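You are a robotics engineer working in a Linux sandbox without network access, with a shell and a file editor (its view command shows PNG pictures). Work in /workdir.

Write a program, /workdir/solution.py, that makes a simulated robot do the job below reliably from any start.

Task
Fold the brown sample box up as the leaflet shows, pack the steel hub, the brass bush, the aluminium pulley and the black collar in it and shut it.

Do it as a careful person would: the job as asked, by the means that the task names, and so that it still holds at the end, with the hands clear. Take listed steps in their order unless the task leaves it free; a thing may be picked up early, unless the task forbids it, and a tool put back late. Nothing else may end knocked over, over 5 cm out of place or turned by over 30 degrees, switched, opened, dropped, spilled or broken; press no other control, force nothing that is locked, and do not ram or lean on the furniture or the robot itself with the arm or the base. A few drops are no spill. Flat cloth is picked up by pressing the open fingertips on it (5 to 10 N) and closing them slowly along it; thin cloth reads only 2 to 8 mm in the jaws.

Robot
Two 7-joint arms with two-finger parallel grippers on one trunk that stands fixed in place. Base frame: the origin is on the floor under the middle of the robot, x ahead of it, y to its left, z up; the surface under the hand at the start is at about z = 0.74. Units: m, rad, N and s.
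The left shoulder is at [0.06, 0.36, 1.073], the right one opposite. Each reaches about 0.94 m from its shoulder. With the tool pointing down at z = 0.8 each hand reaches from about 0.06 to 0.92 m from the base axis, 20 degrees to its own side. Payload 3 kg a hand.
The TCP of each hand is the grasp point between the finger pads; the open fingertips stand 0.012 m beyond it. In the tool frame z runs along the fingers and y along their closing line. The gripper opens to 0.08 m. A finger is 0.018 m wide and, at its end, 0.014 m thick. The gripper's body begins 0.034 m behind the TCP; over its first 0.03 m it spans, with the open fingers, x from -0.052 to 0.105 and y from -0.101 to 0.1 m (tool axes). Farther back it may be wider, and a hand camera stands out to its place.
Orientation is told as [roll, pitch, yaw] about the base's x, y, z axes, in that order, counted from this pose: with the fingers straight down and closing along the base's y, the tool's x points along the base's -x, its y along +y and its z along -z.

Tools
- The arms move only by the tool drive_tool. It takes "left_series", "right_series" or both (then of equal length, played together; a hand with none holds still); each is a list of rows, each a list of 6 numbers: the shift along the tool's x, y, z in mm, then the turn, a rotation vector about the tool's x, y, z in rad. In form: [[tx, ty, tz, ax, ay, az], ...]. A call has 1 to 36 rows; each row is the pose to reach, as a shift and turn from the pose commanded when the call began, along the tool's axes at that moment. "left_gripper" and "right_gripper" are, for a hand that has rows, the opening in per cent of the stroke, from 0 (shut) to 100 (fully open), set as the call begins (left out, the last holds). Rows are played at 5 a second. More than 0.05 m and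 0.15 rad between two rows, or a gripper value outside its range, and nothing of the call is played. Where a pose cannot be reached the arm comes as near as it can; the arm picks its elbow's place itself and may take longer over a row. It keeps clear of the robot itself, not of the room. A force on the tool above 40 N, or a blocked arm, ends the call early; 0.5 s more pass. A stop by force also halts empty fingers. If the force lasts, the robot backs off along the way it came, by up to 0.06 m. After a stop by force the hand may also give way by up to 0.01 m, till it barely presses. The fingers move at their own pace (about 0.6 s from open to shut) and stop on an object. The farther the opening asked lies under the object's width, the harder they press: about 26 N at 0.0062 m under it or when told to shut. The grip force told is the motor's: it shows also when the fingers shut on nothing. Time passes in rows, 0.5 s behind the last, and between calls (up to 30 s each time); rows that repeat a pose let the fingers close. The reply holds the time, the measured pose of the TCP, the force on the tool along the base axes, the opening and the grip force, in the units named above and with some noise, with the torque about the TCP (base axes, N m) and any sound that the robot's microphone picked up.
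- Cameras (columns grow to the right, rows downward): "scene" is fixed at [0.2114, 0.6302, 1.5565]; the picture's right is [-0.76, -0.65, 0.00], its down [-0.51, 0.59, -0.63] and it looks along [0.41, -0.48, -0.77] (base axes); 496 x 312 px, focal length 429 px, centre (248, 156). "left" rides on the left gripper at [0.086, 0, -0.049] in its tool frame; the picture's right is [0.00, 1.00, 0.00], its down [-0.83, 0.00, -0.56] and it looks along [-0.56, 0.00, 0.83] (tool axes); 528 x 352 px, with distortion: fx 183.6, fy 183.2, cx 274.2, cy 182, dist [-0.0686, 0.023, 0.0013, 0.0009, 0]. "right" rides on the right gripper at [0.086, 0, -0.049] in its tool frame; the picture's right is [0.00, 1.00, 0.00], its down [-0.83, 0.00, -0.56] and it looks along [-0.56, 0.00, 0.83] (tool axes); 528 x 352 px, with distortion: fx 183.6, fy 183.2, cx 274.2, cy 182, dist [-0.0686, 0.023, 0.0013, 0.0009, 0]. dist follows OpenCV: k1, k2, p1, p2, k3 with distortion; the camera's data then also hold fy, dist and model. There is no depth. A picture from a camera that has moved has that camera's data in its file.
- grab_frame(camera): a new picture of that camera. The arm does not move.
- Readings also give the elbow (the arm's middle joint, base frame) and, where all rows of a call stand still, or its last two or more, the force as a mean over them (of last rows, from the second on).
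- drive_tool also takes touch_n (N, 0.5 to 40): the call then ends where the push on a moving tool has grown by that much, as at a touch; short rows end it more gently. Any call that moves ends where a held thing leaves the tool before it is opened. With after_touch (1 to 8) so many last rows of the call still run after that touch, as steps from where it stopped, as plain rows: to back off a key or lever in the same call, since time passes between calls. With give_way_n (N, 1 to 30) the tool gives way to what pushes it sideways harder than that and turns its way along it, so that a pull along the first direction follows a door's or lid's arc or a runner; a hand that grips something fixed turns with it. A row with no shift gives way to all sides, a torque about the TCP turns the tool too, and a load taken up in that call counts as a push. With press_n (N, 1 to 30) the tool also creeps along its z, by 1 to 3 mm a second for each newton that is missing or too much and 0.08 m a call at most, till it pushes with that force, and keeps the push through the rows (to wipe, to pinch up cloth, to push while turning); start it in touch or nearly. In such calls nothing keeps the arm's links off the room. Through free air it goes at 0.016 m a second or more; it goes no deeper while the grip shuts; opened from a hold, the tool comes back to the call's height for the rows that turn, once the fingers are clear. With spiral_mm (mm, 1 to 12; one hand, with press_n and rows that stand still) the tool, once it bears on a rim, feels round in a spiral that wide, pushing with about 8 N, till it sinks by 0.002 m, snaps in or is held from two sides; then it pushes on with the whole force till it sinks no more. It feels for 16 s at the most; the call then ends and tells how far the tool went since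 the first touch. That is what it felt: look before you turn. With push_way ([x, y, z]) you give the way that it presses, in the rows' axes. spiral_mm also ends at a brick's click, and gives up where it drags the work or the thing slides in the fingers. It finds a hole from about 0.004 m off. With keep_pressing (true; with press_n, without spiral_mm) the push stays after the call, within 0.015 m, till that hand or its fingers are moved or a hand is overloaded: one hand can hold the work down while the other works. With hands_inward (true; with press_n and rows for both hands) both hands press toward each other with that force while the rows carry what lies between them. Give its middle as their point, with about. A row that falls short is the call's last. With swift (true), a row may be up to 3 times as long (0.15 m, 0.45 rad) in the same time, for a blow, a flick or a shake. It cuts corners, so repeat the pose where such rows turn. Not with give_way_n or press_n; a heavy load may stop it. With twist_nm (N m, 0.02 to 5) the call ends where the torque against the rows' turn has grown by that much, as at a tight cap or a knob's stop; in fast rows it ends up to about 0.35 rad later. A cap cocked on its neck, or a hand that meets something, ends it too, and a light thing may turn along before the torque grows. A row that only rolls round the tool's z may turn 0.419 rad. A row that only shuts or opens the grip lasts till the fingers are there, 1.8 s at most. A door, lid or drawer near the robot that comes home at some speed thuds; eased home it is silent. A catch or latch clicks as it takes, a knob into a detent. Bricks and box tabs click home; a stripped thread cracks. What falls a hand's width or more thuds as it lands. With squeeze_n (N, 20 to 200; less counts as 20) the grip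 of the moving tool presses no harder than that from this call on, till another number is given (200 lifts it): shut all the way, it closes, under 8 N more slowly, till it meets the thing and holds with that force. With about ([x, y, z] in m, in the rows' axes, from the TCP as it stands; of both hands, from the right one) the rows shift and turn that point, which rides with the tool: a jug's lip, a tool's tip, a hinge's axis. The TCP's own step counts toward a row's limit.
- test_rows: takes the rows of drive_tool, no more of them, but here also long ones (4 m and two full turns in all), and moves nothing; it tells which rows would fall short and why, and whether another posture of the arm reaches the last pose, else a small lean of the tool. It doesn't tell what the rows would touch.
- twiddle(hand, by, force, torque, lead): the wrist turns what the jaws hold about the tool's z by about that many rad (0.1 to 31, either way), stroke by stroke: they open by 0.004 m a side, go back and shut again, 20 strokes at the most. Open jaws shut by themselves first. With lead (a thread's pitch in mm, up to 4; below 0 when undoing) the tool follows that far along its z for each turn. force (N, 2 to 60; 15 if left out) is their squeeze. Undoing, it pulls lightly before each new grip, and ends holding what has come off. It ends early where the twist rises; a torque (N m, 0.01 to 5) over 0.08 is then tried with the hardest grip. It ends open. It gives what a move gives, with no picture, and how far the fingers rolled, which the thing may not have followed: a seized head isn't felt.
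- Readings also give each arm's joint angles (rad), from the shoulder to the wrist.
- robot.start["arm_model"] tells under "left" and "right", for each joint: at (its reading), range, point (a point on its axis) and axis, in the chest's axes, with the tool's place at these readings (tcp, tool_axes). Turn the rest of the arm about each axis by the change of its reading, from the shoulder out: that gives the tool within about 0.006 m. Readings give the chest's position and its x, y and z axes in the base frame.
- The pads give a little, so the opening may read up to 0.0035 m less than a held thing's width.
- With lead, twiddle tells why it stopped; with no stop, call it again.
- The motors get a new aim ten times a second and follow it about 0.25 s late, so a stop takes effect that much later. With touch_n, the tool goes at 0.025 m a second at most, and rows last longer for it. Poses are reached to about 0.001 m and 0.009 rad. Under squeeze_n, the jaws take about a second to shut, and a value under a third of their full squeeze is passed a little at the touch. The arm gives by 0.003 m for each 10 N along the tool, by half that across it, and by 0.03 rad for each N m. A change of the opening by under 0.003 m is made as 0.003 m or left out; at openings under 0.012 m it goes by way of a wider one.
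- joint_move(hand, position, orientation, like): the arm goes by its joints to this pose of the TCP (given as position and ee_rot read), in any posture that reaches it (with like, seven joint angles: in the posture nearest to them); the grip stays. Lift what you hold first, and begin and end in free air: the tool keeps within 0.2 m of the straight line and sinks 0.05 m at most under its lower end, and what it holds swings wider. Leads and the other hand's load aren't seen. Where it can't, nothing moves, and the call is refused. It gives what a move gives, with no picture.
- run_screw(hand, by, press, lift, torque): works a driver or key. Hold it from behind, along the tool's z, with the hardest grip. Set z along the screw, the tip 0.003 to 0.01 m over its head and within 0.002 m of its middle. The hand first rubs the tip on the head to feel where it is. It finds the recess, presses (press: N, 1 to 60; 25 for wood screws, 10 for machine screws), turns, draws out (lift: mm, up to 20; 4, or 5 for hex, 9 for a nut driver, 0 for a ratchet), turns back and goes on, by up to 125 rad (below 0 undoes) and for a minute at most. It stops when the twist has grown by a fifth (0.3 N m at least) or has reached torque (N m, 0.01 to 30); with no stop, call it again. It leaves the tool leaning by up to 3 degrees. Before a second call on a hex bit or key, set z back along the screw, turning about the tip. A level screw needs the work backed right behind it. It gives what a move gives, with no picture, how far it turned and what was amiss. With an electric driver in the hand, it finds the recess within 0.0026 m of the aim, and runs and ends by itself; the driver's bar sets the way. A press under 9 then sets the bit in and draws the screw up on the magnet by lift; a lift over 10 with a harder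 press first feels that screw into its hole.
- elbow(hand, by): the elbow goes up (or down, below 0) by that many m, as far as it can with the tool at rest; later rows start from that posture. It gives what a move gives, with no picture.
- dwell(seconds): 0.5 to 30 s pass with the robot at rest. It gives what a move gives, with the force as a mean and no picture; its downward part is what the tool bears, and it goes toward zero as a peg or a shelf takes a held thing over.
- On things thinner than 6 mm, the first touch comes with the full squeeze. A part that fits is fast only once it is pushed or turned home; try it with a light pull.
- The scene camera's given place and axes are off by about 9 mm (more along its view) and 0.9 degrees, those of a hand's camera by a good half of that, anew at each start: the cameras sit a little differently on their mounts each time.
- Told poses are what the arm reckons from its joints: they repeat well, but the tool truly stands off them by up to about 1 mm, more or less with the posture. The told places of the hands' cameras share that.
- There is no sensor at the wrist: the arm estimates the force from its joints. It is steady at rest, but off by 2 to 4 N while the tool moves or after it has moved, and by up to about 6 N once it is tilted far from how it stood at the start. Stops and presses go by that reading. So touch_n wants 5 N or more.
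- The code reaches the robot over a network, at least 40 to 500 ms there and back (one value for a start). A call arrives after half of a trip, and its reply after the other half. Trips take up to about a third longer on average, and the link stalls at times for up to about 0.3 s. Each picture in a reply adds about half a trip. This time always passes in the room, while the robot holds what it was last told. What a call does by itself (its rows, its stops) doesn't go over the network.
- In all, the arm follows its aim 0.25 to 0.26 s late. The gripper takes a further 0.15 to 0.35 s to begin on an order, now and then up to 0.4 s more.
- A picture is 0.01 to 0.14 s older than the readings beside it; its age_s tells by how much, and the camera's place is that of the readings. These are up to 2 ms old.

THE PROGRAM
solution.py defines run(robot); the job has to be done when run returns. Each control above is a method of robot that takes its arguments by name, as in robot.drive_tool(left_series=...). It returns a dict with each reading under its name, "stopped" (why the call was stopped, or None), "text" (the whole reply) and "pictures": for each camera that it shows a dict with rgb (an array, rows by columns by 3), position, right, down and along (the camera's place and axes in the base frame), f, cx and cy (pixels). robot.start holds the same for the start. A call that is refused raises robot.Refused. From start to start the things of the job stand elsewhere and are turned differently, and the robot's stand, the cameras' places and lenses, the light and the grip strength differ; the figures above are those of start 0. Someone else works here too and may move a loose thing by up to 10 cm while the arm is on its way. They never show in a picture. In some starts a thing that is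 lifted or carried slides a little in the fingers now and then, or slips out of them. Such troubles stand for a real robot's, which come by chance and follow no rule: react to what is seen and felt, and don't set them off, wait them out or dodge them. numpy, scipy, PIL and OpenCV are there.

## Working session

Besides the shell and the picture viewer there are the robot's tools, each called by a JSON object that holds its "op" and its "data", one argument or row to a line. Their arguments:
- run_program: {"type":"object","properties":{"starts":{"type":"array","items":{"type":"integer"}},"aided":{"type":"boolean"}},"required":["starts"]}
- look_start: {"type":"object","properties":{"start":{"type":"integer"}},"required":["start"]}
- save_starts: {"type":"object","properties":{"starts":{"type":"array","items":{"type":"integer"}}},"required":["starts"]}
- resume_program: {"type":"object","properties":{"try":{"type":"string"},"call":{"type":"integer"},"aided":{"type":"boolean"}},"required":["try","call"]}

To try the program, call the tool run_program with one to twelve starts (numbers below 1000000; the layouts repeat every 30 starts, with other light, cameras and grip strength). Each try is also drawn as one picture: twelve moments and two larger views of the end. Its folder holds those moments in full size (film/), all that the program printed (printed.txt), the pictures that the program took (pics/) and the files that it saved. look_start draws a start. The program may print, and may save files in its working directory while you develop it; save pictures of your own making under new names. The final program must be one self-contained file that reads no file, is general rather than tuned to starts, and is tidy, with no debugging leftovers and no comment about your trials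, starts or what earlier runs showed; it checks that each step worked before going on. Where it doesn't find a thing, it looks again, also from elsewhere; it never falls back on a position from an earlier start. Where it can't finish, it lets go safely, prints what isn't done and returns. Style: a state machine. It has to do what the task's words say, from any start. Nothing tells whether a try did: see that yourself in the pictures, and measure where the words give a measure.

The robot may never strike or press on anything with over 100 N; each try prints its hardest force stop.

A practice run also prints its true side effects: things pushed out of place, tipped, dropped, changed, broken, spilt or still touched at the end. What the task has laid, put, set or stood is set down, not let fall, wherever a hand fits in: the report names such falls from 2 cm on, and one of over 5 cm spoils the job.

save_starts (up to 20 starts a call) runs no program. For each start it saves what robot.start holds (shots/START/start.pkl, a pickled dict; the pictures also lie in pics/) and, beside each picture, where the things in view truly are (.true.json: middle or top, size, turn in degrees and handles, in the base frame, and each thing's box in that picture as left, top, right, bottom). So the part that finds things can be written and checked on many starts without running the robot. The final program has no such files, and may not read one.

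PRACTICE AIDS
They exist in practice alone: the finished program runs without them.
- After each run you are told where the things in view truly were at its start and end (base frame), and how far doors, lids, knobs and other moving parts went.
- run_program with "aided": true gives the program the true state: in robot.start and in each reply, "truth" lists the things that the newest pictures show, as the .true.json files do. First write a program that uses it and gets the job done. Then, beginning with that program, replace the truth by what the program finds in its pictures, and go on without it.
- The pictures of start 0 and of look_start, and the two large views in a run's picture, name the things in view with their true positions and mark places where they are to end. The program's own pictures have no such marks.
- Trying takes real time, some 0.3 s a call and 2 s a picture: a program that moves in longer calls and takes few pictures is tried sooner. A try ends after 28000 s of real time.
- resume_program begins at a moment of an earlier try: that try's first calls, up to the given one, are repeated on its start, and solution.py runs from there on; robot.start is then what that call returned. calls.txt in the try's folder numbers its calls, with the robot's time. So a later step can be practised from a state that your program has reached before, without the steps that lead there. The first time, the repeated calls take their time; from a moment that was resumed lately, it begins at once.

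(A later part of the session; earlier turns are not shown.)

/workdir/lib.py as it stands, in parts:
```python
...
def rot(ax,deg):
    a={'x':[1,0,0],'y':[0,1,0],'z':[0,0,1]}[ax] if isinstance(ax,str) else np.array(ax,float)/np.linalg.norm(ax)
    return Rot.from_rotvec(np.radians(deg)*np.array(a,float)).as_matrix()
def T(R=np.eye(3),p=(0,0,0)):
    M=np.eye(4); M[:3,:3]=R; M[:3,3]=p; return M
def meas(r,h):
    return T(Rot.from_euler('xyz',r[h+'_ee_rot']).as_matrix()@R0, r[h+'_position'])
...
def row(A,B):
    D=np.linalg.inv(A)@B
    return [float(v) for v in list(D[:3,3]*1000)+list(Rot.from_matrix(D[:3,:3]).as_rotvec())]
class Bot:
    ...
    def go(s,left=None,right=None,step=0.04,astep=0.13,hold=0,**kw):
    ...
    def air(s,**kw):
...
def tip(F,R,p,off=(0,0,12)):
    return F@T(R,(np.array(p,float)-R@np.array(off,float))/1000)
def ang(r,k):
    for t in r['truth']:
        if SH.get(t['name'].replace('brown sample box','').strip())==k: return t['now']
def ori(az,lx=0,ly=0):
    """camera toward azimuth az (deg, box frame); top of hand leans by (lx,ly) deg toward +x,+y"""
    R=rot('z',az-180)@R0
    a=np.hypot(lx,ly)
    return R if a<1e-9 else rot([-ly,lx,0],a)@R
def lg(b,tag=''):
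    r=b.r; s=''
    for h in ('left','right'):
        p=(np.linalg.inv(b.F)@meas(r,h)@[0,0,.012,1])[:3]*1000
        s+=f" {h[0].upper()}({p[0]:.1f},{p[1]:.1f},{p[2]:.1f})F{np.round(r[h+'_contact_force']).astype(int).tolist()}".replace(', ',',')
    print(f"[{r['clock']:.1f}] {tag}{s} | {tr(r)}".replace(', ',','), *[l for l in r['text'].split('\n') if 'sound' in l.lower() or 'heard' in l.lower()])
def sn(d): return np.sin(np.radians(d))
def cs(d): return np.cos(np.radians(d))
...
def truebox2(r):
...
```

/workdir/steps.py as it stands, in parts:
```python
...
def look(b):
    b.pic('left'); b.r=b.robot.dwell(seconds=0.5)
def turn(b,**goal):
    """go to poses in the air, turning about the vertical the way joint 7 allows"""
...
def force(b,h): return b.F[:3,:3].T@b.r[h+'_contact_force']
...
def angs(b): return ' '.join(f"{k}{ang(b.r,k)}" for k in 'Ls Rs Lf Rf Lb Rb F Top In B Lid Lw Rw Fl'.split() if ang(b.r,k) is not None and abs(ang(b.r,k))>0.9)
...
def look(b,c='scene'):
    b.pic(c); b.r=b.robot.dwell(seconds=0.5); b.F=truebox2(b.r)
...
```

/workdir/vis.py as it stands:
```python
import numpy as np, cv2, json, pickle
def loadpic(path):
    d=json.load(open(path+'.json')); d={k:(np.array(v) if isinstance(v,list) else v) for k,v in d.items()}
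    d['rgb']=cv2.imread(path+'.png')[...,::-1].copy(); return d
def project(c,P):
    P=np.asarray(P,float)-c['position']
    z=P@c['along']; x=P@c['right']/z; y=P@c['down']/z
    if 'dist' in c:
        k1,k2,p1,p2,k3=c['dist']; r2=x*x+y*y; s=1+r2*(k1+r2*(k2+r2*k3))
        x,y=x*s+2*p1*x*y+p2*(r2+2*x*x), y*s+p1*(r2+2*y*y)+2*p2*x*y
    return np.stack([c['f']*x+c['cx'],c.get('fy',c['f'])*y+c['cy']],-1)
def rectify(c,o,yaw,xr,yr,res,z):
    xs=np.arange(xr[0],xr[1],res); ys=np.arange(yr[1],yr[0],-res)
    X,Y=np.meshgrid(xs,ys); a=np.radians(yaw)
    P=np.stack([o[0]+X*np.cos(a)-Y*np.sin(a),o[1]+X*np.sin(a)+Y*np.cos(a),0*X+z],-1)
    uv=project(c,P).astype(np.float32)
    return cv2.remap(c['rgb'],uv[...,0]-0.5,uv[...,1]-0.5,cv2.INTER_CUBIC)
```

{"op": "resume_program", "data": {
  "try": "052_start13",
  "call": 187,
  "aided": true
}}

```text
start 13: the program ran to its end; ended at 614 s after 83 calls; force stops 0; side effects: none; picture: runs/054_start13/film.png
truly, at the start (base frame, m): brown sample box middle [0.508, 0.151, 0.741], turned 0.0 degrees; steel hub middle [0.575, -0.122, 0.75], turned 137.0 degrees; brown sample box inside top [0.508, 0.153, 0.743], turned 0.0 degrees; brass bush middle [0.431, -0.043, 0.75], turned -177.0 degrees; aluminium pulley middle [0.55, -0.251, 0.75], turned -21.0 degrees; black collar middle [0.46, -0.185, 0.748], turned 71.0 degrees; brown sample box back wall middle [0.508, 0.252, 0.741], turned to -0.0 degrees (shut 90.0, open 0.0); brown sample box right back ear middle [0.618, 0.252, 0.741], turned to 0.0 degrees (shut 90.0, open 0.0); brown sample box right side middle [0.619, 0.152, 0.741], turned to 0.0 degrees (shut 90.0, open 0.0); brown sample box lid middle [0.508, 0.348, 0.741], turned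 to 0.0 degrees (shut 90.0, open 0.0); brown sample box right lid wing middle [0.608, 0.351, 0.741], turned to 0.0 degrees (shut 90.0, open 0.0); brown sample box left back ear middle [0.398, 0.251, 0.741], turned to 0.0 degrees (shut 90.0, open 0.0); brown sample box left side middle [0.398, 0.151, 0.741], turned to 0.0 degrees (shut 90.0, open 0.0); brown sample box left lid wing middle [0.407, 0.35, 0.741], turned to 0.0 degrees (shut 90.0, open 0.0); brown sample box front wall middle [0.509, 0.051, 0.741], turned to -0.0 degrees (shut 90.0, open 0.0); brown sample box right front ear middle [0.619, 0.049, 0.741], turned to -0.0 degrees (shut 90.0, open 0.0)
truly, at the end (base frame, m): brown sample box middle [0.417, -0.121, 0.742], turned -36.0 degrees; steel hub middle [0.699, -0.329, 0.75], turned -134.0 degrees; brown sample box inside top [0.418, -0.12, 0.743], turned -36.0 degrees; aluminium pulley middle [0.55, -0.251, 0.75], turned -21.0 degrees; brown sample box lid middle [0.531, 0.038, 0.741], turned to 0.0 degrees (shut 90.0, open 0.0); brown sample box lid flap middle [0.583, 0.111, 0.748], turned to 18.8 degrees (shut 90.0, open 0.0); brown sample box right lid wing middle [0.614, -0.017, 0.745], turned to 11.2 degrees (shut 90.0, open 0.0); brown sample box left lid wing middle [0.451, 0.099, 0.742], turned to 0.5 degrees (shut 90.0, open 0.0); brown sample box back wall middle [0.475, -0.039, 0.742], turned to -0.0 degrees (shut 90.0, open 0.0); brown sample box right back ear middle [0.51, -0.094, 0.766], turned to 82.8 degrees (shut 90.0, open 0.0); brown sample box left back ear middle [0.412, -0.024, 0.766], turned to 83.9 degrees (shut 90.0, open 0.0); brown sample box right side middle [0.487, -0.172, 0.766], turned to 88.8 degrees (shut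 90.0, open 0.0); brown sample box left side middle [0.346, -0.071, 0.766], turned to 88.8 degrees (shut 90.0, open 0.0); leaflet middle [0.846, 0.263, 0.873], turned -79.0 degrees; brown sample box inner wall middle [0.376, -0.178, 0.767], turned to 99.4 degrees (shut 90.0, open 0.0); brown sample box wall top middle [0.374, -0.181, 0.79], turned to 79.6 degrees (shut 90.0, open 0.0)
truly, parts that move: brown sample box back wall turns from 90 (shut) to 0 (open) degrees: -0 at the start, -0 to -0 on the way, -0 at the end; brown sample box right back ear turns from 90 (shut) to 0 (open) degrees: 0 at the start, 0 to 82.9 on the way, 82.8 at the end; brown sample box right side turns from 90 (shut) to 0 (open) degrees: 0 at the start, 0 to 88.9 on the way, 88.8 at the end; brown sample box lid turns from 90 (shut) to 0 (open) degrees: 0 at the start, 0 to 0 on the way, 0 at the end; brown sample box right lid wing turns from 90 (shut) to 0 (open) degrees: 0 at the start, 0 to 32.8 on the way, 11.2 at the end; brown sample box left back ear turns from 90 (shut) to 0 (open) degrees: 0 at the start, 0 to 83.9 on the way, 83.9 at the end; brown sample box left side turns from 90 (shut) to 0 (open) degrees: 0 at the start, 0 to 88.9 on the way, 88.8 at the end; brown sample box left lid wing turns from 90 (shut) to 0 (open) degrees: 0 at the start, 0 to 5.3 on the way, 0.5 at the end
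resync {'left': array([0.027, 0.166]), 'right': array([0.02 , 0.102])}
Lw 0.1/1.1 N-1 0.1 | -0.0/0.8 N11 0.0 | 4.5/0.1 N9 1.4 | 5.2/0.2 N10 1.3 | 8.2/3.0 N8 5.3 | 17.6/12.5 N9 0.5 | 25.4/20.2 N16 0.5 | 
Lw 0.1/0.9 N-3 0.5 | -0.0/0.7 N13 0.3 | 4.1/0.1 N14 1.1 | 4.6/0.1 N15 1.0 | 7.9/2.7 N12 4.8 | 17.3/12.3 N11 0.8 | 24.2/19.0 N19 0.8 | 
Lw 0.4/1.3 N-2 0.8 | 0.1/0.7 N16 0.5 | 4.4/0.1 N13 1.1 | 4.7/-0.0 N15 0.8 | 7.6/2.5 N11 4.5 | 17.4/12.3 N11 0.5 | 24.6/19.4 N17 0.5 | 
[542.1] rest L(-161.3,210.5,70.5)F[1,-3,0] R(25.0,220.5,71.5)F[1,1,0] | box[0.421,-0.122,0.742] y-35.0 t0 Lw=0.5 Rb=82.8 Lb=83.9 Ls=88.8 Rs=88.8 In=99.4
Rw 1.2/1.9 N-1 0.1 | 1.1/1.8 N12 0.1 | 6.3/1.3 N13 6.7 | 6.1/1.1 N13 4.7 | 11.1/6.0 N14 11.8 | 17.6/12.7 N17 21.4 | 25.2/20.4 N23 32.8 | 
[577.4] rest L(-26.2,203.6,72.1)F[0,-2,0] R(160.6,210.4,70.1)F[-1,2,2] | box[0.417,-0.121,0.742] y-36.0 t0 Rw=11.2 Lw=0.5 Lb=83.9 Rb=82.8 Ls=88.8 Rs=88.8 In=99.4
Fl 1.0/1.4 N-2 0.1 | 0.5/1.6 N14 0.2 | 5.2/0.5 N11 6.7 | 5.4/0.3 N10 6.0 | 11.6/6.3 N10 14.7 | 22.6/17.7 N9 32.4 | 30.1/24.8 N14 45.2 | 
Ls88.8 Rs88.8 Lb83.9 Rb82.8 In99.4 Rw11.2 Fl18.8
```

```bash
cd /workdir
cat >> steps.py <<'EOF'
def RW(E,x,z,lam=40,off=9): return tip(E,ori(180,lam),[x,0,z],(off,0,12))
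def prebend(b,top=45):
    F=b.F=truebox2(b.r); E=F@T(rot('z',90))
    P=lambda F,z: tip(F,ori(0),[0,-73.3,z])
    tilt=lambda a: F@T(p=[0,-.078,0])@T(rot('x',a))@T(p=[0,.078,0])
    turn(b,right=P(F,70),left=RW(E,330,80)); b.air(left=RW(E,325,30),left_gripper=0)
    b.go(right=P(F,22),right_gripper=50,step=0.01)
    b.go(right=P(F,22),right_gripper=0,squeeze_n=50,hold=4); lg(b,'pinch')
    b.go(right=P(tilt(8),23),astep=0.02); lg(b,'tilt'); print([ (t['name'][17:],t['centre']) for t in b.r['truth'] if 'flap' in t['name']])
    b.go(left=[RW(E,320,15),RW(E,290,15)],step=0.005); lg(b,'under')
    b.go(right=P(F,22),astep=0.02); lg(b,'down')
    def arc(t,r=218): return RW(E,76.6+r*cs(t)+1.5*sn(t),1.5+r*sn(t)-1.5*cs(t))
    for a,c in ((5,20),(20,35),(35,top)):
        b.go(left=[arc(t) for t in np.linspace(a,c,8)],step=0.01); lg(b,f'arc{c}'); print(angs(b))
    b.r=b.robot.dwell(seconds=3)
    b.go(left=[arc(t) for t in np.linspace(top,6,12)]+[RW(E,330,25),RW(E,340,100)],step=0.02); print(angs(b))
    b.go(right=P(F,22),right_gripper=50,hold=2); b.go(right=P(F,120)); lg(b,'done')
EOF
cat > solution.py <<'EOF'
import sys; sys.path.insert(0,'/workdir')
from steps import *
def run(robot):
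    b=Bot(robot); look(b)
    prebend(b)
    look(b); print(angs(b))
EOF
```

```text
(no output)
```

{"op": "resume_program", "data": {
  "try": "052_start13",
  "call": 187,
  "aided": true
}}

```text
start 13: the program ran to its end; ended at 495 s after 18 calls; force stops 0; side effects: none; picture: runs/055_start13/film.png
truly, at the start (base frame, m): brown sample box middle [0.508, 0.151, 0.741], turned 0.0 degrees; steel hub middle [0.575, -0.122, 0.75], turned 137.0 degrees; brown sample box inside top [0.508, 0.153, 0.743], turned 0.0 degrees; brass bush middle [0.431, -0.043, 0.75], turned -177.0 degrees; aluminium pulley middle [0.55, -0.251, 0.75], turned -21.0 degrees; black collar middle [0.46, -0.185, 0.748], turned 71.0 degrees; brown sample box back wall middle [0.508, 0.252, 0.741], turned to -0.0 degrees (shut 90.0, open 0.0); brown sample box right back ear middle [0.618, 0.252, 0.741], turned to 0.0 degrees (shut 90.0, open 0.0); brown sample box right side middle [0.619, 0.152, 0.741], turned to 0.0 degrees (shut 90.0, open 0.0); brown sample box lid middle [0.508, 0.348, 0.741], turned to 0.0 degrees (shut 90.0, open 0.0); brown sample box right lid wing middle [0.608, 0.351, 0.741], turned to 0.0 degrees (shut 90.0, open 0.0); brown sample box left back ear middle [0.398, 0.251, 0.741], turned to 0.0 degrees (shut 90.0, open 0.0); brown sample box left side middle [0.398, 0.151, 0.741], turned to 0.0 degrees (shut 90.0, open 0.0); brown sample box left lid wing middle [0.407, 0.35, 0.741], turned to 0.0 degrees (shut 90.0, open 0.0); brown sample box front wall middle [0.509, 0.051, 0.741], turned to -0.0 degrees (shut 90.0, open 0.0); brown sample box right front ear middle [0.619, 0.049, 0.741], turned to -0.0 degrees (shut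 90.0, open 0.0)
truly, at the end (base frame, m): brown sample box middle [0.418, -0.122, 0.741], turned -35.0 degrees; steel hub middle [0.699, -0.329, 0.75], turned -134.0 degrees; brown sample box inside top [0.419, -0.12, 0.743], turned -35.0 degrees; brass bush middle [0.619, -0.329, 0.75], turned -82.0 degrees; aluminium pulley middle [0.55, -0.251, 0.75], turned -21.0 degrees; black collar middle [0.399, -0.329, 0.748], turned 161.0 degrees; brown sample box wall top middle [0.376, -0.182, 0.79], turned to 77.3 degrees (shut 90.0, open 0.0); brown sample box lid flap middle [0.581, 0.11, 0.782], turned to 1.4 degrees (shut 90.0, open 0.0); brown sample box inner wall middle [0.378, -0.179, 0.767], turned to 101.6 degrees (shut 90.0, open 0.0); brown sample box front wall middle [0.374, -0.185, 0.766], turned to 89.5 degrees (shut 90.0, open 0.0); brown sample box right front ear middle [0.423, -0.215, 0.766], turned to 89.6 degrees (shut 90.0, open 0.0); brown sample box left side middle [0.347, -0.072, 0.766], turned to 88.9 degrees (shut 90.0, open 0.0); brown sample box right side middle [0.489, -0.172, 0.766], turned to 88.9 degrees (shut 90.0, open 0.0); brown sample box lid middle [0.529, 0.037, 0.764], turned to -0.5 degrees (shut 90.0, open 0.0); brown sample box left back ear middle [0.412, -0.025, 0.766], turned to 83.9 degrees (shut 90.0, open 0.0); brown sample box right back ear middle [0.511, -0.094, 0.766], turned to 82.9 degrees (shut 90.0, open 0.0)
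truly, parts that move: brown sample box back wall turns from 90 (shut) to 0 (open) degrees: -0 at the start, -0 to 11.4 on the way, 11.3 at the end; brown sample box right back ear turns from 90 (shut) to 0 (open) degrees: 0 at the start, 0 to 82.9 on the way, 82.9 at the end; brown sample box right side turns from 90 (shut) to 0 (open) degrees: 0 at the start, 0 to 88.9 on the way, 88.9 at the end; brown sample box lid turns from 90 (shut) to 0 (open) degrees: 0 at the start, -0.5 to 13.8 on the way, -0.5 at the end; brown sample box right lid wing turns from 90 (shut) to 0 (open) degrees: 0 at the start, 0 to 0.1 on the way, 0.1 at the end; brown sample box left back ear turns from 90 (shut) to 0 (open) degrees: 0 at the start, 0 to 83.9 on the way, 83.9 at the end; brown sample box left side turns from 90 (shut) to 0 (open) degrees: 0 at the start, 0 to 88.9 on the way, 88.9 at the end; brown sample box left lid wing turns from 90 (shut) to 0 (open) degrees: 0 at the start, 0 to 0.1 on the way, 0.1 at the end
[468.7] pinch L(0.2,332.0,24.3)F[2,-1,-2] R(-0.1,-73.6,21.6)F[0,2,2] | box[0.418,-0.122,0.742] y-35.0 t0 In=100.8 F=89.6 Top=79.7 Rf=89.6 Ls=88.9 Rs=88.9 Lb=83.9 Rb=82.8
[470.8] tilt L(0.2,332.1,24.2)F[1,-1,-1] R(-0.3,-77.0,22.7)F[-1,3,1] | box[0.417,-0.122,0.752] y-35.0 t7 In=101.1 F=89.6 Top=79.3 Rf=89.6 Ls=88.9 Rs=88.9 Lb=83.9 Rb=82.8
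[('lid flap', [0.579, 0.113, 0.781])]
[473.5] under L(0.4,297.5,9.7)F[2,0,-1] R(-0.2,-77.0,22.7)F[-1,3,1] | box[0.417,-0.122,0.752] y-35.0 t7 In=101.1 F=89.6 Top=79.3 Rf=89.6 Ls=88.9 Rs=88.9
[475.6] down L(0.4,298.0,9.6)F[2,0,1] R(0.0,-73.6,21.7)F[-2,0,2] | box[0.418,-0.122,0.742] y-35.0 t0 In=101.1 F=90.1 Top=79.3 Rf=89.7 Lid=4.5 Ls=88.9 Rs=88.9
[477.9] arc20 L(0.5,289.7,69.3)F[2,-2,-2] R(-0.0,-73.5,21.9)F[-2,1,2] | box[0.418,-0.122,0.743] y-35.0 t1 In=101.1 F=90.5 Top=79.3 Fl=1.5 Rf=90.0 Lid=10.5 Ls=88.9 Rs=88.9
Ls88.9 Rs88.9 Rf90.0 F90.5 Top79.3 In101.1 Lid10.5 Fl1.5
[480.1] arc35 L(0.4,263.9,119.8)F[1,-1,-2] R(-0.0,-73.4,22.1)F[-2,2,1] | box[0.418,-0.121,0.744] y-35.0 t1 In=101.1 F=90.5 Top=79.3 Fl=2.2 Rf=90.0 Lid=13.5 Ls=88.9 Rs=88.9
Ls88.9 Rs88.9 Rf90.0 F90.5 Top79.3 In101.1 Lid13.5 Fl2.2
[482.4] arc45 L(0.4,239.2,148.4)F[2,0,-3] R(0.0,-73.5,21.9)F[-2,1,1] | box[0.418,-0.122,0.744] y-35.0 t1 In=101.1 F=90.5 Top=79.3 Fl=2.2 Rf=90.0 Lid=13.8 Ls=88.9 Rs=88.9
Ls88.9 Rs88.9 Rf90.0 F90.5 Top79.3 In101.1 Lid13.8 Fl2.2
Ls88.9 Rs88.9 Rf89.6 Lb83.9 Rb82.9 F89.7 Top78.6 In101.8 B11.4 Fl1.4
[493.5] done L(0.3,347.3,94.4)F[1,0,-2] R(-0.2,-73.4,119.1)F[0,2,-1] | box[0.418,-0.122,0.741] y-35.0 t0 Top=77.3 Fl=1.4 In=101.6 F=89.5 Rf=89.6 Ls=88.9 Rs=88.9 Lid=-0.5 Lb=83.9 Rb=82.9
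Ls88.9 Rs88.9 Rf89.6 Lb83.9 Rb82.9 F89.5 Top77.3 In101.6 Fl1.4
```

```bash
cd /workdir && tail -2 runs/055_start13/calls.txt && cat >> steps.py <<'EOF'
def rampfold(b,w,h,E,hinge,Hd,k,top=165,wait=10):
    def inner(t,r=30): return RW(E,hinge+r*cs(t)+1.5*sn(t),1.5+r*sn(t)-1.5*cs(t))
    def outer(t,r=30): return RW(E,hinge+r*cs(t)+1.5*sn(t),1.5+r*sn(t)-1.5*cs(t),off=-9)
    turn(b,**{h:Hd(100),w:RW(E,hinge+60,100)})
    b.air(**{w:RW(E,hinge+50,30),w+'_gripper':0,h:Hd(60),h+'_gripper':70})
    b.go(**{w:[RW(E,hinge+48,15),RW(E,hinge+28,15)]},step=0.005); lg(b,'under')
    b.go(**{h:Hd(7)},step=0.004); b.go(**{h:Hd(2)},step=0.0007); b.go(**{h:Hd(-8)},step=0.002); lg(b,'down'); print(angs(b))
    for a,c in ((50,90),(90,136)):
        b.go(**{w:[inner(t) for t in np.linspace(a,c,10)]},step=0.003); lg(b,f'{c}'); print(ang(b.r,k))
    if top>140:
        b.go(**{w:[outer(138)]},step=0.003)
        for t in range(145,top+1,10):
            b.go(**{w:[outer(t)]},step=0.002); print(t,ang(b.r,k),force(b,w).round())
            if abs(force(b,w)[2])>16: break
    b.r=b.robot.dwell(seconds=wait)
    b.go(**{w:[outer(140),inner(136)]+[inner(t) for t in np.linspace(130,80,6)]+[RW(E,hinge+40,100)]},step=0.01)
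    b.go(**{h:[Hd(5),Hd(100)]},step=0.02); lg(b,'rest'); print(angs(b))
def wings2(b,top=165,ss=(-1,1)):
    for s in ss:
        F=b.F=truebox2(b.r); w,h=('left','right') if s<0 else ('right','left'); k='Lw' if s<0 else 'Rw'
        def Hd(z): return tip(F,ori(s*90),[-s*42,208,z])
        rampfold(b,w,h,F@T(rot('z',0 if s>0 else 180))@T(p=[0,s*.2095,0]),82.2,Hd,k,top)
def flap2(b,top=165):
    F=b.F=truebox2(b.r)
    def Hd(z): return tip(F,ori(-90),[0,165,z])
    rampfold(b,'left','right',F@T(rot('z',90)),267.7,Hd,'Fl',top)
EOF
cat > solution.py <<'EOF'
import sys; sys.path.insert(0,'/workdir')
from steps import *
def run(robot):
    b=Bot(robot); look(b)
    wings2(b,175)
    look(b); print(angs(b))
EOF
```

```text
204 493.7 s grab_frame
205 494.9 s dwell
```

{"op": "resume_program", "data": {
  "try": "055_start13",
  "call": 205,
  "aided": true
}}

```text
start 13: the program ran to its end; ended at 505 s after 6 calls; force stops 0; side effects: none; picture: runs/056_start13/film.png
truly, at the start (base frame, m): brown sample box middle [0.508, 0.151, 0.741], turned 0.0 degrees; steel hub middle [0.575, -0.122, 0.75], turned 137.0 degrees; brown sample box inside top [0.508, 0.153, 0.743], turned 0.0 degrees; brass bush middle [0.431, -0.043, 0.75], turned -177.0 degrees; aluminium pulley middle [0.55, -0.251, 0.75], turned -21.0 degrees; black collar middle [0.46, -0.185, 0.748], turned 71.0 degrees; brown sample box back wall middle [0.508, 0.252, 0.741], turned to -0.0 degrees (shut 90.0, open 0.0); brown sample box right back ear middle [0.618, 0.252, 0.741], turned to 0.0 degrees (shut 90.0, open 0.0); brown sample box right side middle [0.619, 0.152, 0.741], turned to 0.0 degrees (shut 90.0, open 0.0); brown sample box lid middle [0.508, 0.348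, 0.741], turned to 0.0 degrees (shut 90.0, open 0.0); brown sample box right lid wing middle [0.608, 0.351, 0.741], turned to 0.0 degrees (shut 90.0, open 0.0); brown sample box left back ear middle [0.398, 0.251, 0.741], turned to 0.0 degrees (shut 90.0, open 0.0); brown sample box left side middle [0.398, 0.151, 0.741], turned to 0.0 degrees (shut 90.0, open 0.0); brown sample box left lid wing middle [0.407, 0.35, 0.741], turned to 0.0 degrees (shut 90.0, open 0.0); brown sample box front wall middle [0.509, 0.051, 0.741], turned to -0.0 degrees (shut 90.0, open 0.0); brown sample box right front ear middle [0.619, 0.049, 0.741], turned to -0.0 degrees (shut 90.0, open 0.0)
truly, at the end (base frame, m): brown sample box middle [0.418, -0.122, 0.741], turned -35.0 degrees; steel hub middle [0.699, -0.329, 0.75], turned -134.0 degrees; brown sample box inside top [0.419, -0.12, 0.743], turned -35.0 degrees; aluminium pulley middle [0.55, -0.251, 0.75], turned -21.0 degrees; brown sample box lid flap middle [0.581, 0.11, 0.782], turned to 1.4 degrees (shut 90.0, open 0.0); brown sample box right back ear middle [0.511, -0.094, 0.766], turned to 82.9 degrees (shut 90.0, open 0.0); brown sample box left lid wing middle [0.449, 0.097, 0.765], turned to 0.1 degrees (shut 90.0, open 0.0); brown sample box back wall middle [0.476, -0.04, 0.746], turned to 11.3 degrees (shut 90.0, open 0.0); brown sample box left back ear middle [0.412, -0.025, 0.766], turned to 83.9 degrees (shut 90.0, open 0.0); brown sample box right side middle [0.489, -0.172, 0.766], turned to 88.9 degrees (shut 90.0, open 0.0); brown sample box lid middle [0.529, 0.037, 0.764], turned to -0.5 degrees (shut 90.0, open 0.0); brown sample box wall top middle [0.376, -0.182, 0.79], turned to 77.3 degrees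 (shut 90.0, open 0.0); brown sample box left side middle [0.347, -0.072, 0.766], turned to 88.9 degrees (shut 90.0, open 0.0); brown sample box inner wall middle [0.378, -0.179, 0.767], turned to 101.6 degrees (shut 90.0, open 0.0); brown sample box front wall middle [0.374, -0.185, 0.766], turned to 89.5 degrees (shut 90.0, open 0.0); brown sample box right lid wing middle [0.613, -0.018, 0.765], turned to 0.1 degrees (shut 90.0, open 0.0)
truly, parts that move: brown sample box back wall turns from 90 (shut) to 0 (open) degrees: -0 at the start, -0 to 11.4 on the way, 11.3 at the end; brown sample box right back ear turns from 90 (shut) to 0 (open) degrees: 0 at the start, 0 to 82.9 on the way, 82.9 at the end; brown sample box right side turns from 90 (shut) to 0 (open) degrees: 0 at the start, 0 to 88.9 on the way, 88.9 at the end; brown sample box lid turns from 90 (shut) to 0 (open) degrees: 0 at the start, -0.5 to 13.8 on the way, -0.5 at the end; brown sample box right lid wing turns from 90 (shut) to 0 (open) degrees: 0 at the start, 0 to 0.1 on the way, 0.1 at the end; brown sample box left back ear turns from 90 (shut) to 0 (open) degrees: 0 at the start, 0 to 83.9 on the way, 83.9 at the end; brown sample box left side turns from 90 (shut) to 0 (open) degrees: 0 at the start, 0 to 88.9 on the way, 88.9 at the end; brown sample box left lid wing turns from 90 (shut) to 0 (open) degrees: 0 at the start, 0 to 0.1 on the way, 0.1 at the end
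STOPPED stopped in row 19 (left hand): the arm was blocked (arm near the other arm); the commanded pose is now the measured one
resync {'left': array([0.118, 2.589]), 'right': array([0.157, 0.864])}
resync {'left': array([0.115, 2.52 ]), 'right': array([0.149, 0.826])}
resync {'left': array([0.115, 2.52 ]), 'right': array([0.148, 0.818])}
CANNOT
```

```bash
cd /workdir && cat kin.py && python3 -c "
import pickle
s=pickle.load(open('shots/13/start.pkl','rb'))
print(s.keys())
import json
print(json.dumps(s['arm_model'])[:2500])
" && python3 -c "
import cv2,glob
f=sorted(glob.glob('/workdir/runs/056_start13/film/*'))[-1]; print(f); cv2.imwrite('/workdir/v/a.png',cv2.imread(f))"
```

```text
import numpy as np,pickle
from scipy.spatial.transform import Rotation as Rot
AM=pickle.load(open('/workdir/shots/13/start.pkl','rb'))['arm_model']
def fk(h,q,am=AM):
    m=am[h]; R=np.eye(3); t=np.zeros(3); pts=[]; axs=[]
    for p,a,q0,qi in zip(m['point'],m['axis'],m['at'],q):
        p=np.array(p); a=np.array(a)/np.linalg.norm(a)
        pts.append(R@p+t); axs.append(R@a)
        Ri=Rot.from_rotvec(a*(qi-q0)).as_matrix()
        t=R@(p-Ri@p)+t; R=R@Ri
    return np.array(pts)+[0,0,1.073],np.array(axs),R@m['tcp']+t+[0,0,1.073],R@np.array(m['tool_axes']).T
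def segd(a,b,c,d):
    s=np.linspace(0,1,41)[:,None]; P=a+(b-a)*s; Q=c+(d-c)*s
    D=np.linalg.norm(P[:,None]-Q[None],axis=-1); i=np.unravel_index(D.argmin(),D.shape); return D.min(),i[0]/40,i[1]/40
def segs(h,q):
    p,a,t,R=fk(h,q)
    return {'fore':(p[3],p[4]),'wr':(p[4],p[6]),'fl':(p[6]-R[:,2]*0.05,t-R[:,2]*0.1)}
dict_keys(['stopped', 'text', 'clock', 'left_position', 'left_ee_rot', 'left_contact_force', 'left_ft_torque', 'left_width', 'left_finger_force', 'left_joint angles', 'left_elbow', 'right_position', 'right_ee_rot', 'right_contact_force', 'right_ft_torque', 'right_width', 'right_finger_force', 'right_joint angles', 'right_elbow', 'chest position', 'chest axes', 'pictures', 'arm_model'])
{"left": {"at": [0.159, -0.0918, 0.08954, 2.24414, 0.00977, 0.99047, 0.2433], "range": [[-2.86234, 2.86234], [-1.72788, 1.72788], [-2.86234, 2.86234], [0.10472, 3.03687], [-2.86234, 2.86234], [-0.57596, 3.12414], [-3.64774, 2.07694]], "point": [[0.06, 0.36, 0.0], [0.06, 0.36, 0.0], [0.0314, 0.3646, 0.3147], [0.111, 0.3443, 0.3222], [0.4662, 0.2555, 0.1801], [0.4662, 0.2555, 0.1801], [0.5515, 0.2344, 0.073]], "axis": [[0.0, 0.0, -1.0], [0.1584, 0.9874, 0.0], [0.0905, -0.0145, -0.9958], [0.2456, 0.9693, 0.0082], [-0.811, 0.2008, 0.5496], [0.2404, 0.9707, 0.0001], [0.0015, -0.0004, 1.0]], "slides": [false, false, false, false, false, false, false], "tcp": [0.5514, 0.2345, -0.027], "tool_axes": [[-1.0, -0.0005, 0.0015], [-0.0005, 1.0, 0.0004], [-0.0015, 0.0004, -1.0]]}, "right": {"at": [0.13282, -0.37298, 0.12898, 2.6056, 0.05986, 0.9053, 0.21677], "range": [[-2.86234, 2.86234], [-1.72788, 1.72788], [-2.86234, 2.86234], [0.10472, 3.03687], [-2.86234, 2.86234], [-0.57596, 3.12414], [-3.64774, 2.07694]], "point": [[0.06, -0.36, 0.0], [0.06, -0.36, 0.0], [-0.0542, -0.3752, 0.2943],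 [0.02, -0.3546, 0.3241], [0.3639, -0.2741, 0.1524], [0.3639, -0.2741, 0.1524], [0.45, -0.2551, 0.0455]], "axis": [[0.0, 0.0, 1.0], [-0.1323, 0.9912, 0.0], [-0.3612, -0.0482, 0.9312], [-0.2499, 0.9671, -0.0469], [0.7694, 0.169, -0.6161], [-0.2143, 0.9768, 0.0003], [0.0017, 0.0006, -1.0]], "slides": [false, false, false, false, false, false, false], "tcp": [0.4502, -0.2551, -0.0545], "tool_axes": [[-1.0, 0.0008, -0.0017], [0.0008, 1.0, 0.0006], [0.0017, 0.0006, -1.0]]}}
/workdir/runs/056_start13/film/11_505s.png
```

View /workdir/v/a.png

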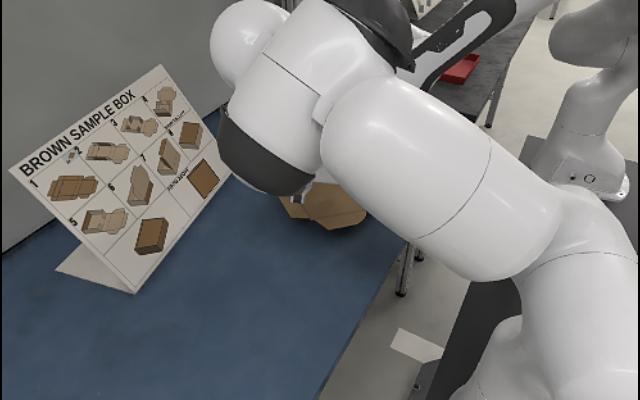

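```bash
cd /workdir && cat >> steps.py <<'EOF'
def split(M):
    up=-M[:3,2]; a=np.degrees(np.arccos(np.clip(up[2],-1,1))); l=up[:2]/max(np.linalg.norm(up[:2]),1e-9)*a
    x=(rot([-l[1],l[0],0],-a) if a>1e-6 else np.eye(3))@M[:3,0]
    return np.degrees(np.arctan2(x[1],x[0])),l
def turn(b,**goal):
    W={}
    for h,G in goal.items():
        A=b.cmd[h]; dead=88 if h=='right' else -71
        (a0,l0),(a1,l1)=split(A),split(G); a0=(a0-dead)%360; a1=(a1-dead)%360
        W[h]=[T(ori(dead+a0+(a1-a0)*t,*(l0+(l1-l0)*t)),A[:3,3]*(1-t)+G[:3,3]*t) for t in np.linspace(0,1,7)[1:]]
    b.air(**W)
EOF
sed -i 's/^def split(M):/def split(M):/' steps.py
```

```text
(no output)
```

{"op": "resume_program", "data": {
  "try": "055_start13",
  "call": 205,
  "aided": true
}}

```text
start 13: the program ran to its end; ended at 508 s after 7 calls; force stops 0; side effects: none; picture: runs/057_start13/film.png
truly, at the start (base frame, m): brown sample box middle [0.508, 0.151, 0.741], turned 0.0 degrees; steel hub middle [0.575, -0.122, 0.75], turned 137.0 degrees; brown sample box inside top [0.508, 0.153, 0.743], turned 0.0 degrees; brass bush middle [0.431, -0.043, 0.75], turned -177.0 degrees; aluminium pulley middle [0.55, -0.251, 0.75], turned -21.0 degrees; black collar middle [0.46, -0.185, 0.748], turned 71.0 degrees; brown sample box back wall middle [0.508, 0.252, 0.741], turned to -0.0 degrees (shut 90.0, open 0.0); brown sample box right back ear middle [0.618, 0.252, 0.741], turned to 0.0 degrees (shut 90.0, open 0.0); brown sample box right side middle [0.619, 0.152, 0.741], turned to 0.0 degrees (shut 90.0, open 0.0); brown sample box lid middle [0.508, 0.348, 0.741], turned to 0.0 degrees (shut 90.0, open 0.0); brown sample box right lid wing middle [0.608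, 0.351, 0.741], turned to 0.0 degrees (shut 90.0, open 0.0); brown sample box left back ear middle [0.398, 0.251, 0.741], turned to 0.0 degrees (shut 90.0, open 0.0); brown sample box left side middle [0.398, 0.151, 0.741], turned to 0.0 degrees (shut 90.0, open 0.0); brown sample box left lid wing middle [0.407, 0.35, 0.741], turned to 0.0 degrees (shut 90.0, open 0.0); brown sample box front wall middle [0.509, 0.051, 0.741], turned to -0.0 degrees (shut 90.0, open 0.0); brown sample box right front ear middle [0.619, 0.049, 0.741], turned to -0.0 degrees (shut 90.0, open 0.0)
truly, at the end (base frame, m): brown sample box middle [0.418, -0.122, 0.741], turned -35.0 degrees; aluminium pulley middle [0.55, -0.251, 0.75], turned -21.0 degrees; black collar middle [0.399, -0.329, 0.748], turned 161.0 degrees; brown sample box left lid wing middle [0.449, 0.097, 0.765], turned to 0.1 degrees (shut 90.0, open 0.0); brown sample box lid middle [0.529, 0.037, 0.764], turned to -0.5 degrees (shut 90.0, open 0.0); brown sample box right lid wing middle [0.613, -0.018, 0.765], turned to 0.1 degrees (shut 90.0, open 0.0); brown sample box lid flap middle [0.581, 0.11, 0.782], turned to 1.4 degrees (shut 90.0, open 0.0); brown sample box back wall middle [0.476, -0.04, 0.746], turned to 11.3 degrees (shut 90.0, open 0.0); brown sample box right back ear middle [0.511, -0.094, 0.766], turned to 82.9 degrees (shut 90.0, open 0.0); brown sample box left back ear middle [0.412, -0.025, 0.766], turned to 83.9 degrees (shut 90.0, open 0.0); brown sample box left side middle [0.347, -0.072, 0.766], turned to 88.9 degrees (shut 90.0, open 0.0); brown sample box wall top middle [0.376, -0.182, 0.79], turned to 77.3 degrees (shut 90.0, open 0.0); brown sample box inner wall middle [0.378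, -0.179, 0.767], turned to 101.6 degrees (shut 90.0, open 0.0); leaflet middle [0.846, 0.263, 0.873], turned -79.0 degrees
truly, parts that move: brown sample box back wall turns from 90 (shut) to 0 (open) degrees: -0 at the start, -0 to 11.3 on the way, 11.3 at the end; brown sample box right back ear turns from 90 (shut) to 0 (open) degrees: 0 at the start, 0 to 82.9 on the way, 82.9 at the end; brown sample box right side turns from 90 (shut) to 0 (open) degrees: 0 at the start, 0 to 88.9 on the way, 88.9 at the end; brown sample box lid turns from 90 (shut) to 0 (open) degrees: 0 at the start, -0.5 to 0 on the way, -0.5 at the end; brown sample box right lid wing turns from 90 (shut) to 0 (open) degrees: 0 at the start, 0 to 0.1 on the way, 0.1 at the end; brown sample box left back ear turns from 90 (shut) to 0 (open) degrees: 0 at the start, 0 to 83.9 on the way, 83.9 at the end; brown sample box left side turns from 90 (shut) to 0 (open) degrees: 0 at the start, 0 to 88.9 on the way, 88.9 at the end; brown sample box left lid wing turns from 90 (shut) to 0 (open) degrees: 0 at the start, 0 to 0.1 on the way, 0.1 at the end
resync {'left': array([0.029, 0.656]), 'right': array([0.034, 0.187])}
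resync {'left': array([0.028, 0.625]), 'right': array([0.029, 0.159])}
resync {'left': array([0.026, 0.587]), 'right': array([0.023, 0.123])}
CANNOT
```

```bash
cd /workdir && cat > solution.py <<'EOF'
import sys; sys.path.insert(0,'/workdir')
from steps import *
def run(robot):
    b=Bot(robot); look(b); s=-1
    F=b.F
    E=F@T(rot('z',180))@T(p=[0,s*.2095,0])
    Hd=lambda z: tip(F,ori(s*90),[-s*42,208,z])
    def J(t): print(t,np.round(b.r['left_joint angles'],2),np.round(b.r['right_joint angles'],2))
    J('0')
    try:
        turn(b,left=RW(E,142,100)); J('left alone')
    except SystemExit:
        J('fail'); print(robot.test_rows(left_series=[row(meas(b.r,'left'),RW(E,142,100))])['text'])
    print(robot.test_rows(right_series=[row(meas(b.r,'right'),Hd(100))])['text'])
EOF
```

```text
(no output)
```

{"op": "resume_program", "data": {
  "try": "055_start13",
  "call": 205,
  "aided": true
}}

```text
start 13: the program ran to its end; ended at 508 s after 9 calls; force stops 0; side effects: none; picture: runs/058_start13/film.png
truly, at the start (base frame, m): brown sample box middle [0.508, 0.151, 0.741], turned 0.0 degrees; steel hub middle [0.575, -0.122, 0.75], turned 137.0 degrees; brown sample box inside top [0.508, 0.153, 0.743], turned 0.0 degrees; brass bush middle [0.431, -0.043, 0.75], turned -177.0 degrees; aluminium pulley middle [0.55, -0.251, 0.75], turned -21.0 degrees; black collar middle [0.46, -0.185, 0.748], turned 71.0 degrees; brown sample box back wall middle [0.508, 0.252, 0.741], turned to -0.0 degrees (shut 90.0, open 0.0); brown sample box right back ear middle [0.618, 0.252, 0.741], turned to 0.0 degrees (shut 90.0, open 0.0); brown sample box right side middle [0.619, 0.152, 0.741], turned to 0.0 degrees (shut 90.0, open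 0.0); brown sample box lid middle [0.508, 0.348, 0.741], turned to 0.0 degrees (shut 90.0, open 0.0); brown sample box right lid wing middle [0.608, 0.351, 0.741], turned to 0.0 degrees (shut 90.0, open 0.0); brown sample box left back ear middle [0.398, 0.251, 0.741], turned to 0.0 degrees (shut 90.0, open 0.0); brown sample box left side middle [0.398, 0.151, 0.741], turned to 0.0 degrees (shut 90.0, open 0.0); brown sample box left lid wing middle [0.407, 0.35, 0.741], turned to 0.0 degrees (shut 90.0, open 0.0); brown sample box front wall middle [0.509, 0.051, 0.741], turned to -0.0 degrees (shut 90.0, open 0.0); brown sample box right front ear middle [0.619, 0.049, 0.741], turned to -0.0 degrees (shut 90.0, open 0.0)
truly, at the end (base frame, m): brown sample box middle [0.418, -0.122, 0.741], turned -35.0 degrees; steel hub middle [0.699, -0.329, 0.75], turned -134.0 degrees; brown sample box inside top [0.419, -0.12, 0.743], turned -35.0 degrees; aluminium pulley middle [0.55, -0.251, 0.75], turned -21.0 degrees; black collar middle [0.399, -0.329, 0.748], turned 161.0 degrees; brown sample box wall top middle [0.376, -0.182, 0.79], turned to 77.3 degrees (shut 90.0, open 0.0); brown sample box left lid wing middle [0.449, 0.097, 0.765], turned to 0.1 degrees (shut 90.0, open 0.0); brown sample box inner wall middle [0.378, -0.179, 0.767], turned to 101.6 degrees (shut 90.0, open 0.0); brown sample box front wall middle [0.374, -0.185, 0.766], turned to 89.5 degrees (shut 90.0, open 0.0); brown sample box right front ear middle [0.423, -0.215, 0.766], turned to 89.6 degrees (shut 90.0, open 0.0); brown sample box left side middle [0.347, -0.072, 0.766], turned to 88.9 degrees (shut 90.0, open 0.0); brown sample box right side middle [0.489, -0.172, 0.766],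 turned to 88.9 degrees (shut 90.0, open 0.0); brown sample box lid flap middle [0.581, 0.11, 0.782], turned to 1.4 degrees (shut 90.0, open 0.0); brown sample box lid middle [0.529, 0.037, 0.764], turned to -0.5 degrees (shut 90.0, open 0.0); brown sample box left back ear middle [0.412, -0.025, 0.766], turned to 83.9 degrees (shut 90.0, open 0.0); brown sample box right back ear middle [0.511, -0.094, 0.766], turned to 82.9 degrees (shut 90.0, open 0.0)
truly, parts that move: brown sample box back wall turns from 90 (shut) to 0 (open) degrees: -0 at the start, -0 to -0 on the way, -0 at the end; brown sample box right back ear turns from 90 (shut) to 0 (open) degrees: 0 at the start, 0 to 82.9 on the way, 82.9 at the end; brown sample box right side turns from 90 (shut) to 0 (open) degrees: 0 at the start, 0 to 88.9 on the way, 88.9 at the end; brown sample box lid turns from 90 (shut) to 0 (open) degrees: 0 at the start, -0.5 to 0 on the way, -0.5 at the end; brown sample box right lid wing turns from 90 (shut) to 0 (open) degrees: 0 at the start, 0 to 0.1 on the way, 0.1 at the end; brown sample box left back ear turns from 90 (shut) to 0 (open) degrees: 0 at the start, 0 to 83.9 on the way, 83.9 at the end; brown sample box left side turns from 90 (shut) to 0 (open) degrees: 0 at the start, 0 to 88.9 on the way, 88.9 at the end; brown sample box left lid wing turns from 90 (shut) to 0 (open) degrees: 0 at the start, 0 to 0.1 on the way, 0.1 at the end
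0 [-0.04  0.64  0.23  1.8   0.55  1.11  0.78] [-0.68 -0.36  1.35  2.8   0.73  0.55 -2.52]
resync {'left': array([0.028, 0.659])}
resync {'left': array([0.028, 0.628])}
resync {'left': array([0.027, 0.594])}
CANNOT
fail [-0.23  0.35  0.67  2.87  0.   -0.57 -2.88] [-0.68 -0.36  1.35  2.8   0.73  0.55 -2.52]
left hand would fall short: row 1 (row 1: joint 6 at its end (1 is at the shoulder); short by 0.025 m and 0.524 rad; another posture of the arm reaches the last pose)
every row is in reach
```

View /workdir/v/lay0.png

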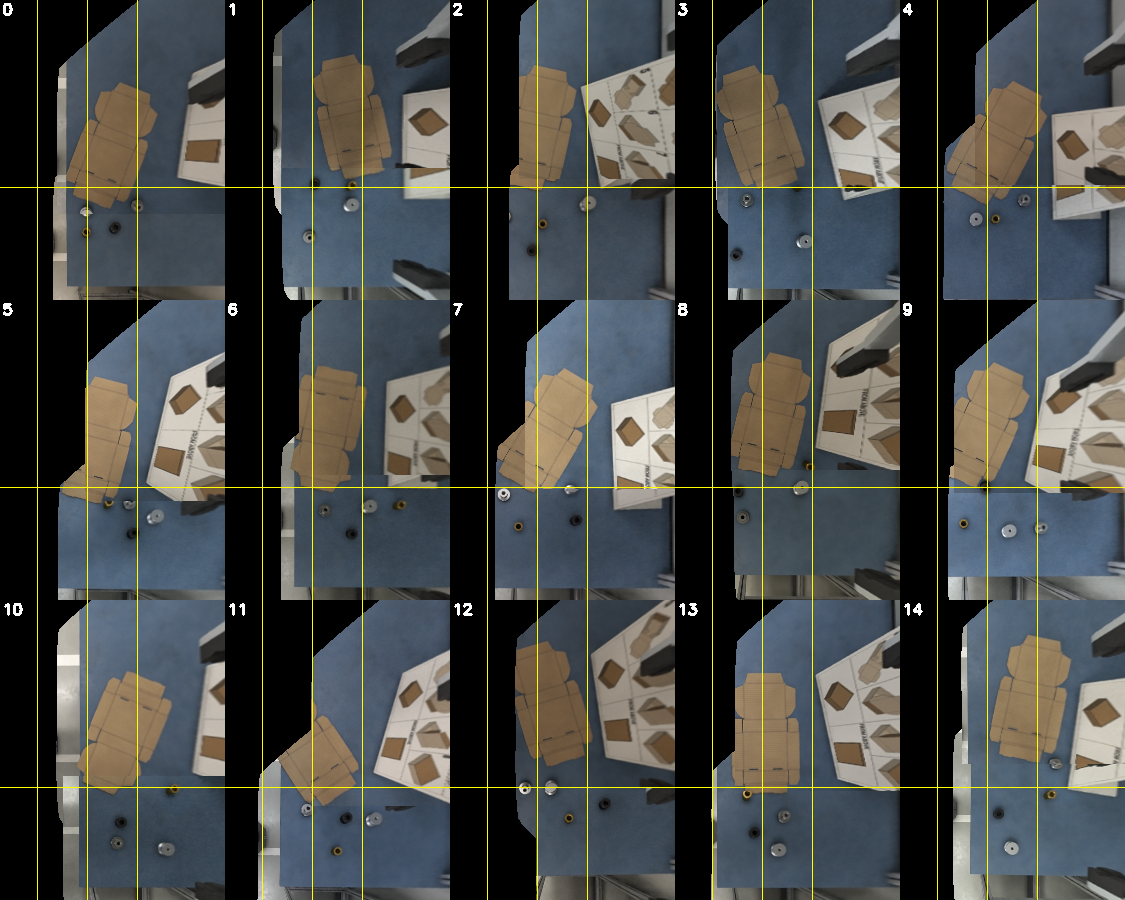

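View /workdir/v/lay1.png

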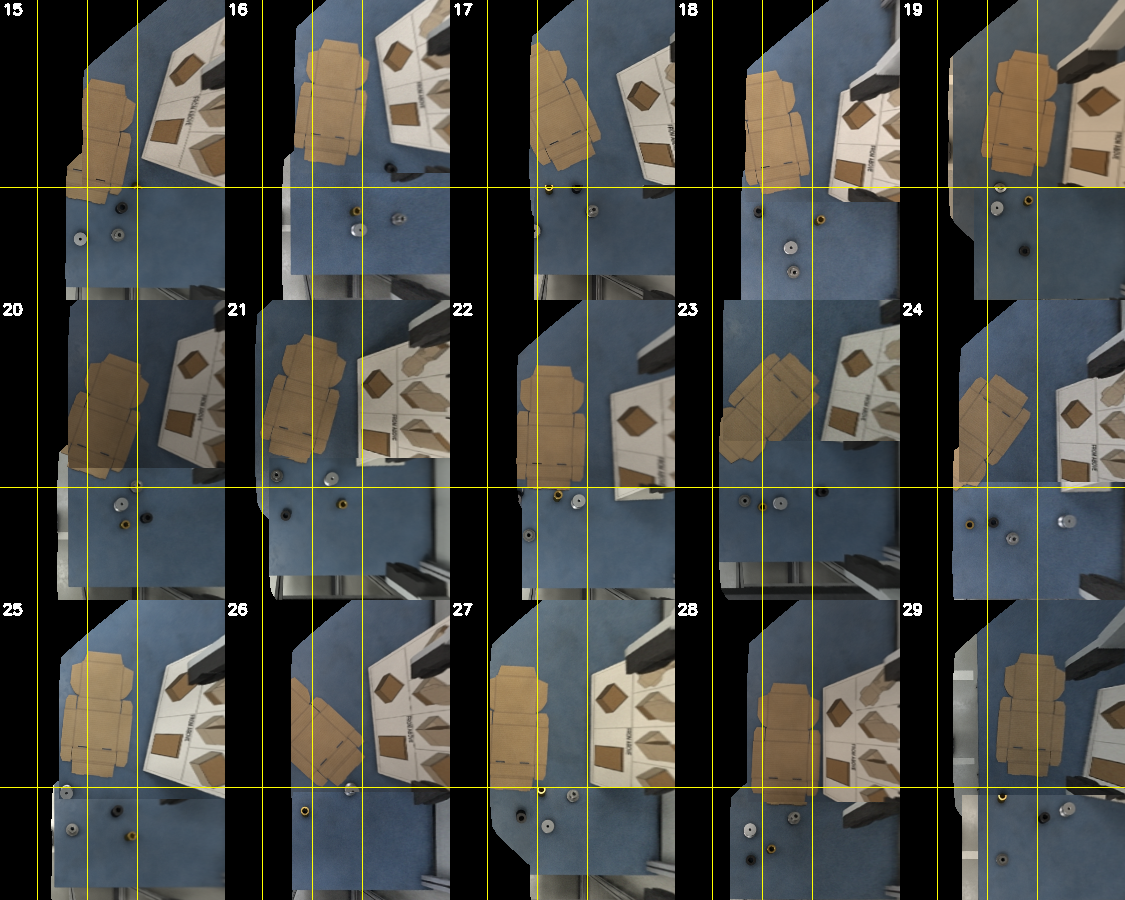

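```bash
cd /workdir && cat lay.py
```

```text
import json,glob,numpy as np,cv2
from vis import *
def things(s):
    th={}
    for c in ('left','right','scene'):
        for t in json.load(open(f'shots/{s}/pics/000_{c}.true.json'))['things']: th[t['name']]=t
    return th
if __name__=='__main__':
    names=set()
    tiles=[]
    for s in range(30):
        th=things(s); names|=set(th)
        im=np.zeros((300,225,3),np.uint8)
        xs=np.arange(0.15,1.05,0.004); ys=np.arange(0.75,-0.45,-0.004)
        X,Y=np.meshgrid(xs,ys); P=np.stack([X,Y,0*X+0.74],-1)
        best=np.full(X.shape,9.)
        for c in ('right','left'):
            p=loadpic(f'shots/{s}/pics/000_{c}'); uv=project(p,P).astype(np.float32)
            d=P-p['position']; z=d@p['along']; r=np.hypot(d@p['right'],d@p['down'])/z
            ok=(z>0.05)&(r<1.75)&(uv[...,0]>0)&(uv[...,0]<527)&(uv[...,1]>0)&(uv[...,1]<351)
            sc=np.abs(d[...,1]); ok&=sc<best
            im[ok]=cv2.remap(p['rgb'],uv[...,0],uv[...,1],cv2.INTER_LINEAR)[ok]; best[ok]=sc[ok]
        im=im[...,::-1].copy()
        for x in (0.3,0.5,0.7): cv2.line(im,(int((x-.15)/.004),0),(int((x-.15)/.004),299),(0,255,255),1)
        cv2.line(im,(0,187),(224,187),(0,255,255),1)
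        cv2.putText(im,str(s),(2,14),0,0.5,(255,255,255),2); tiles.append(im)
    print(names)
    for k in range(2):
        cv2.imwrite(f'v/lay{k}.png',np.vstack([np.hstack(tiles[k*15+r*5:k*15+r*5+5]) for r in range(3)]))
```

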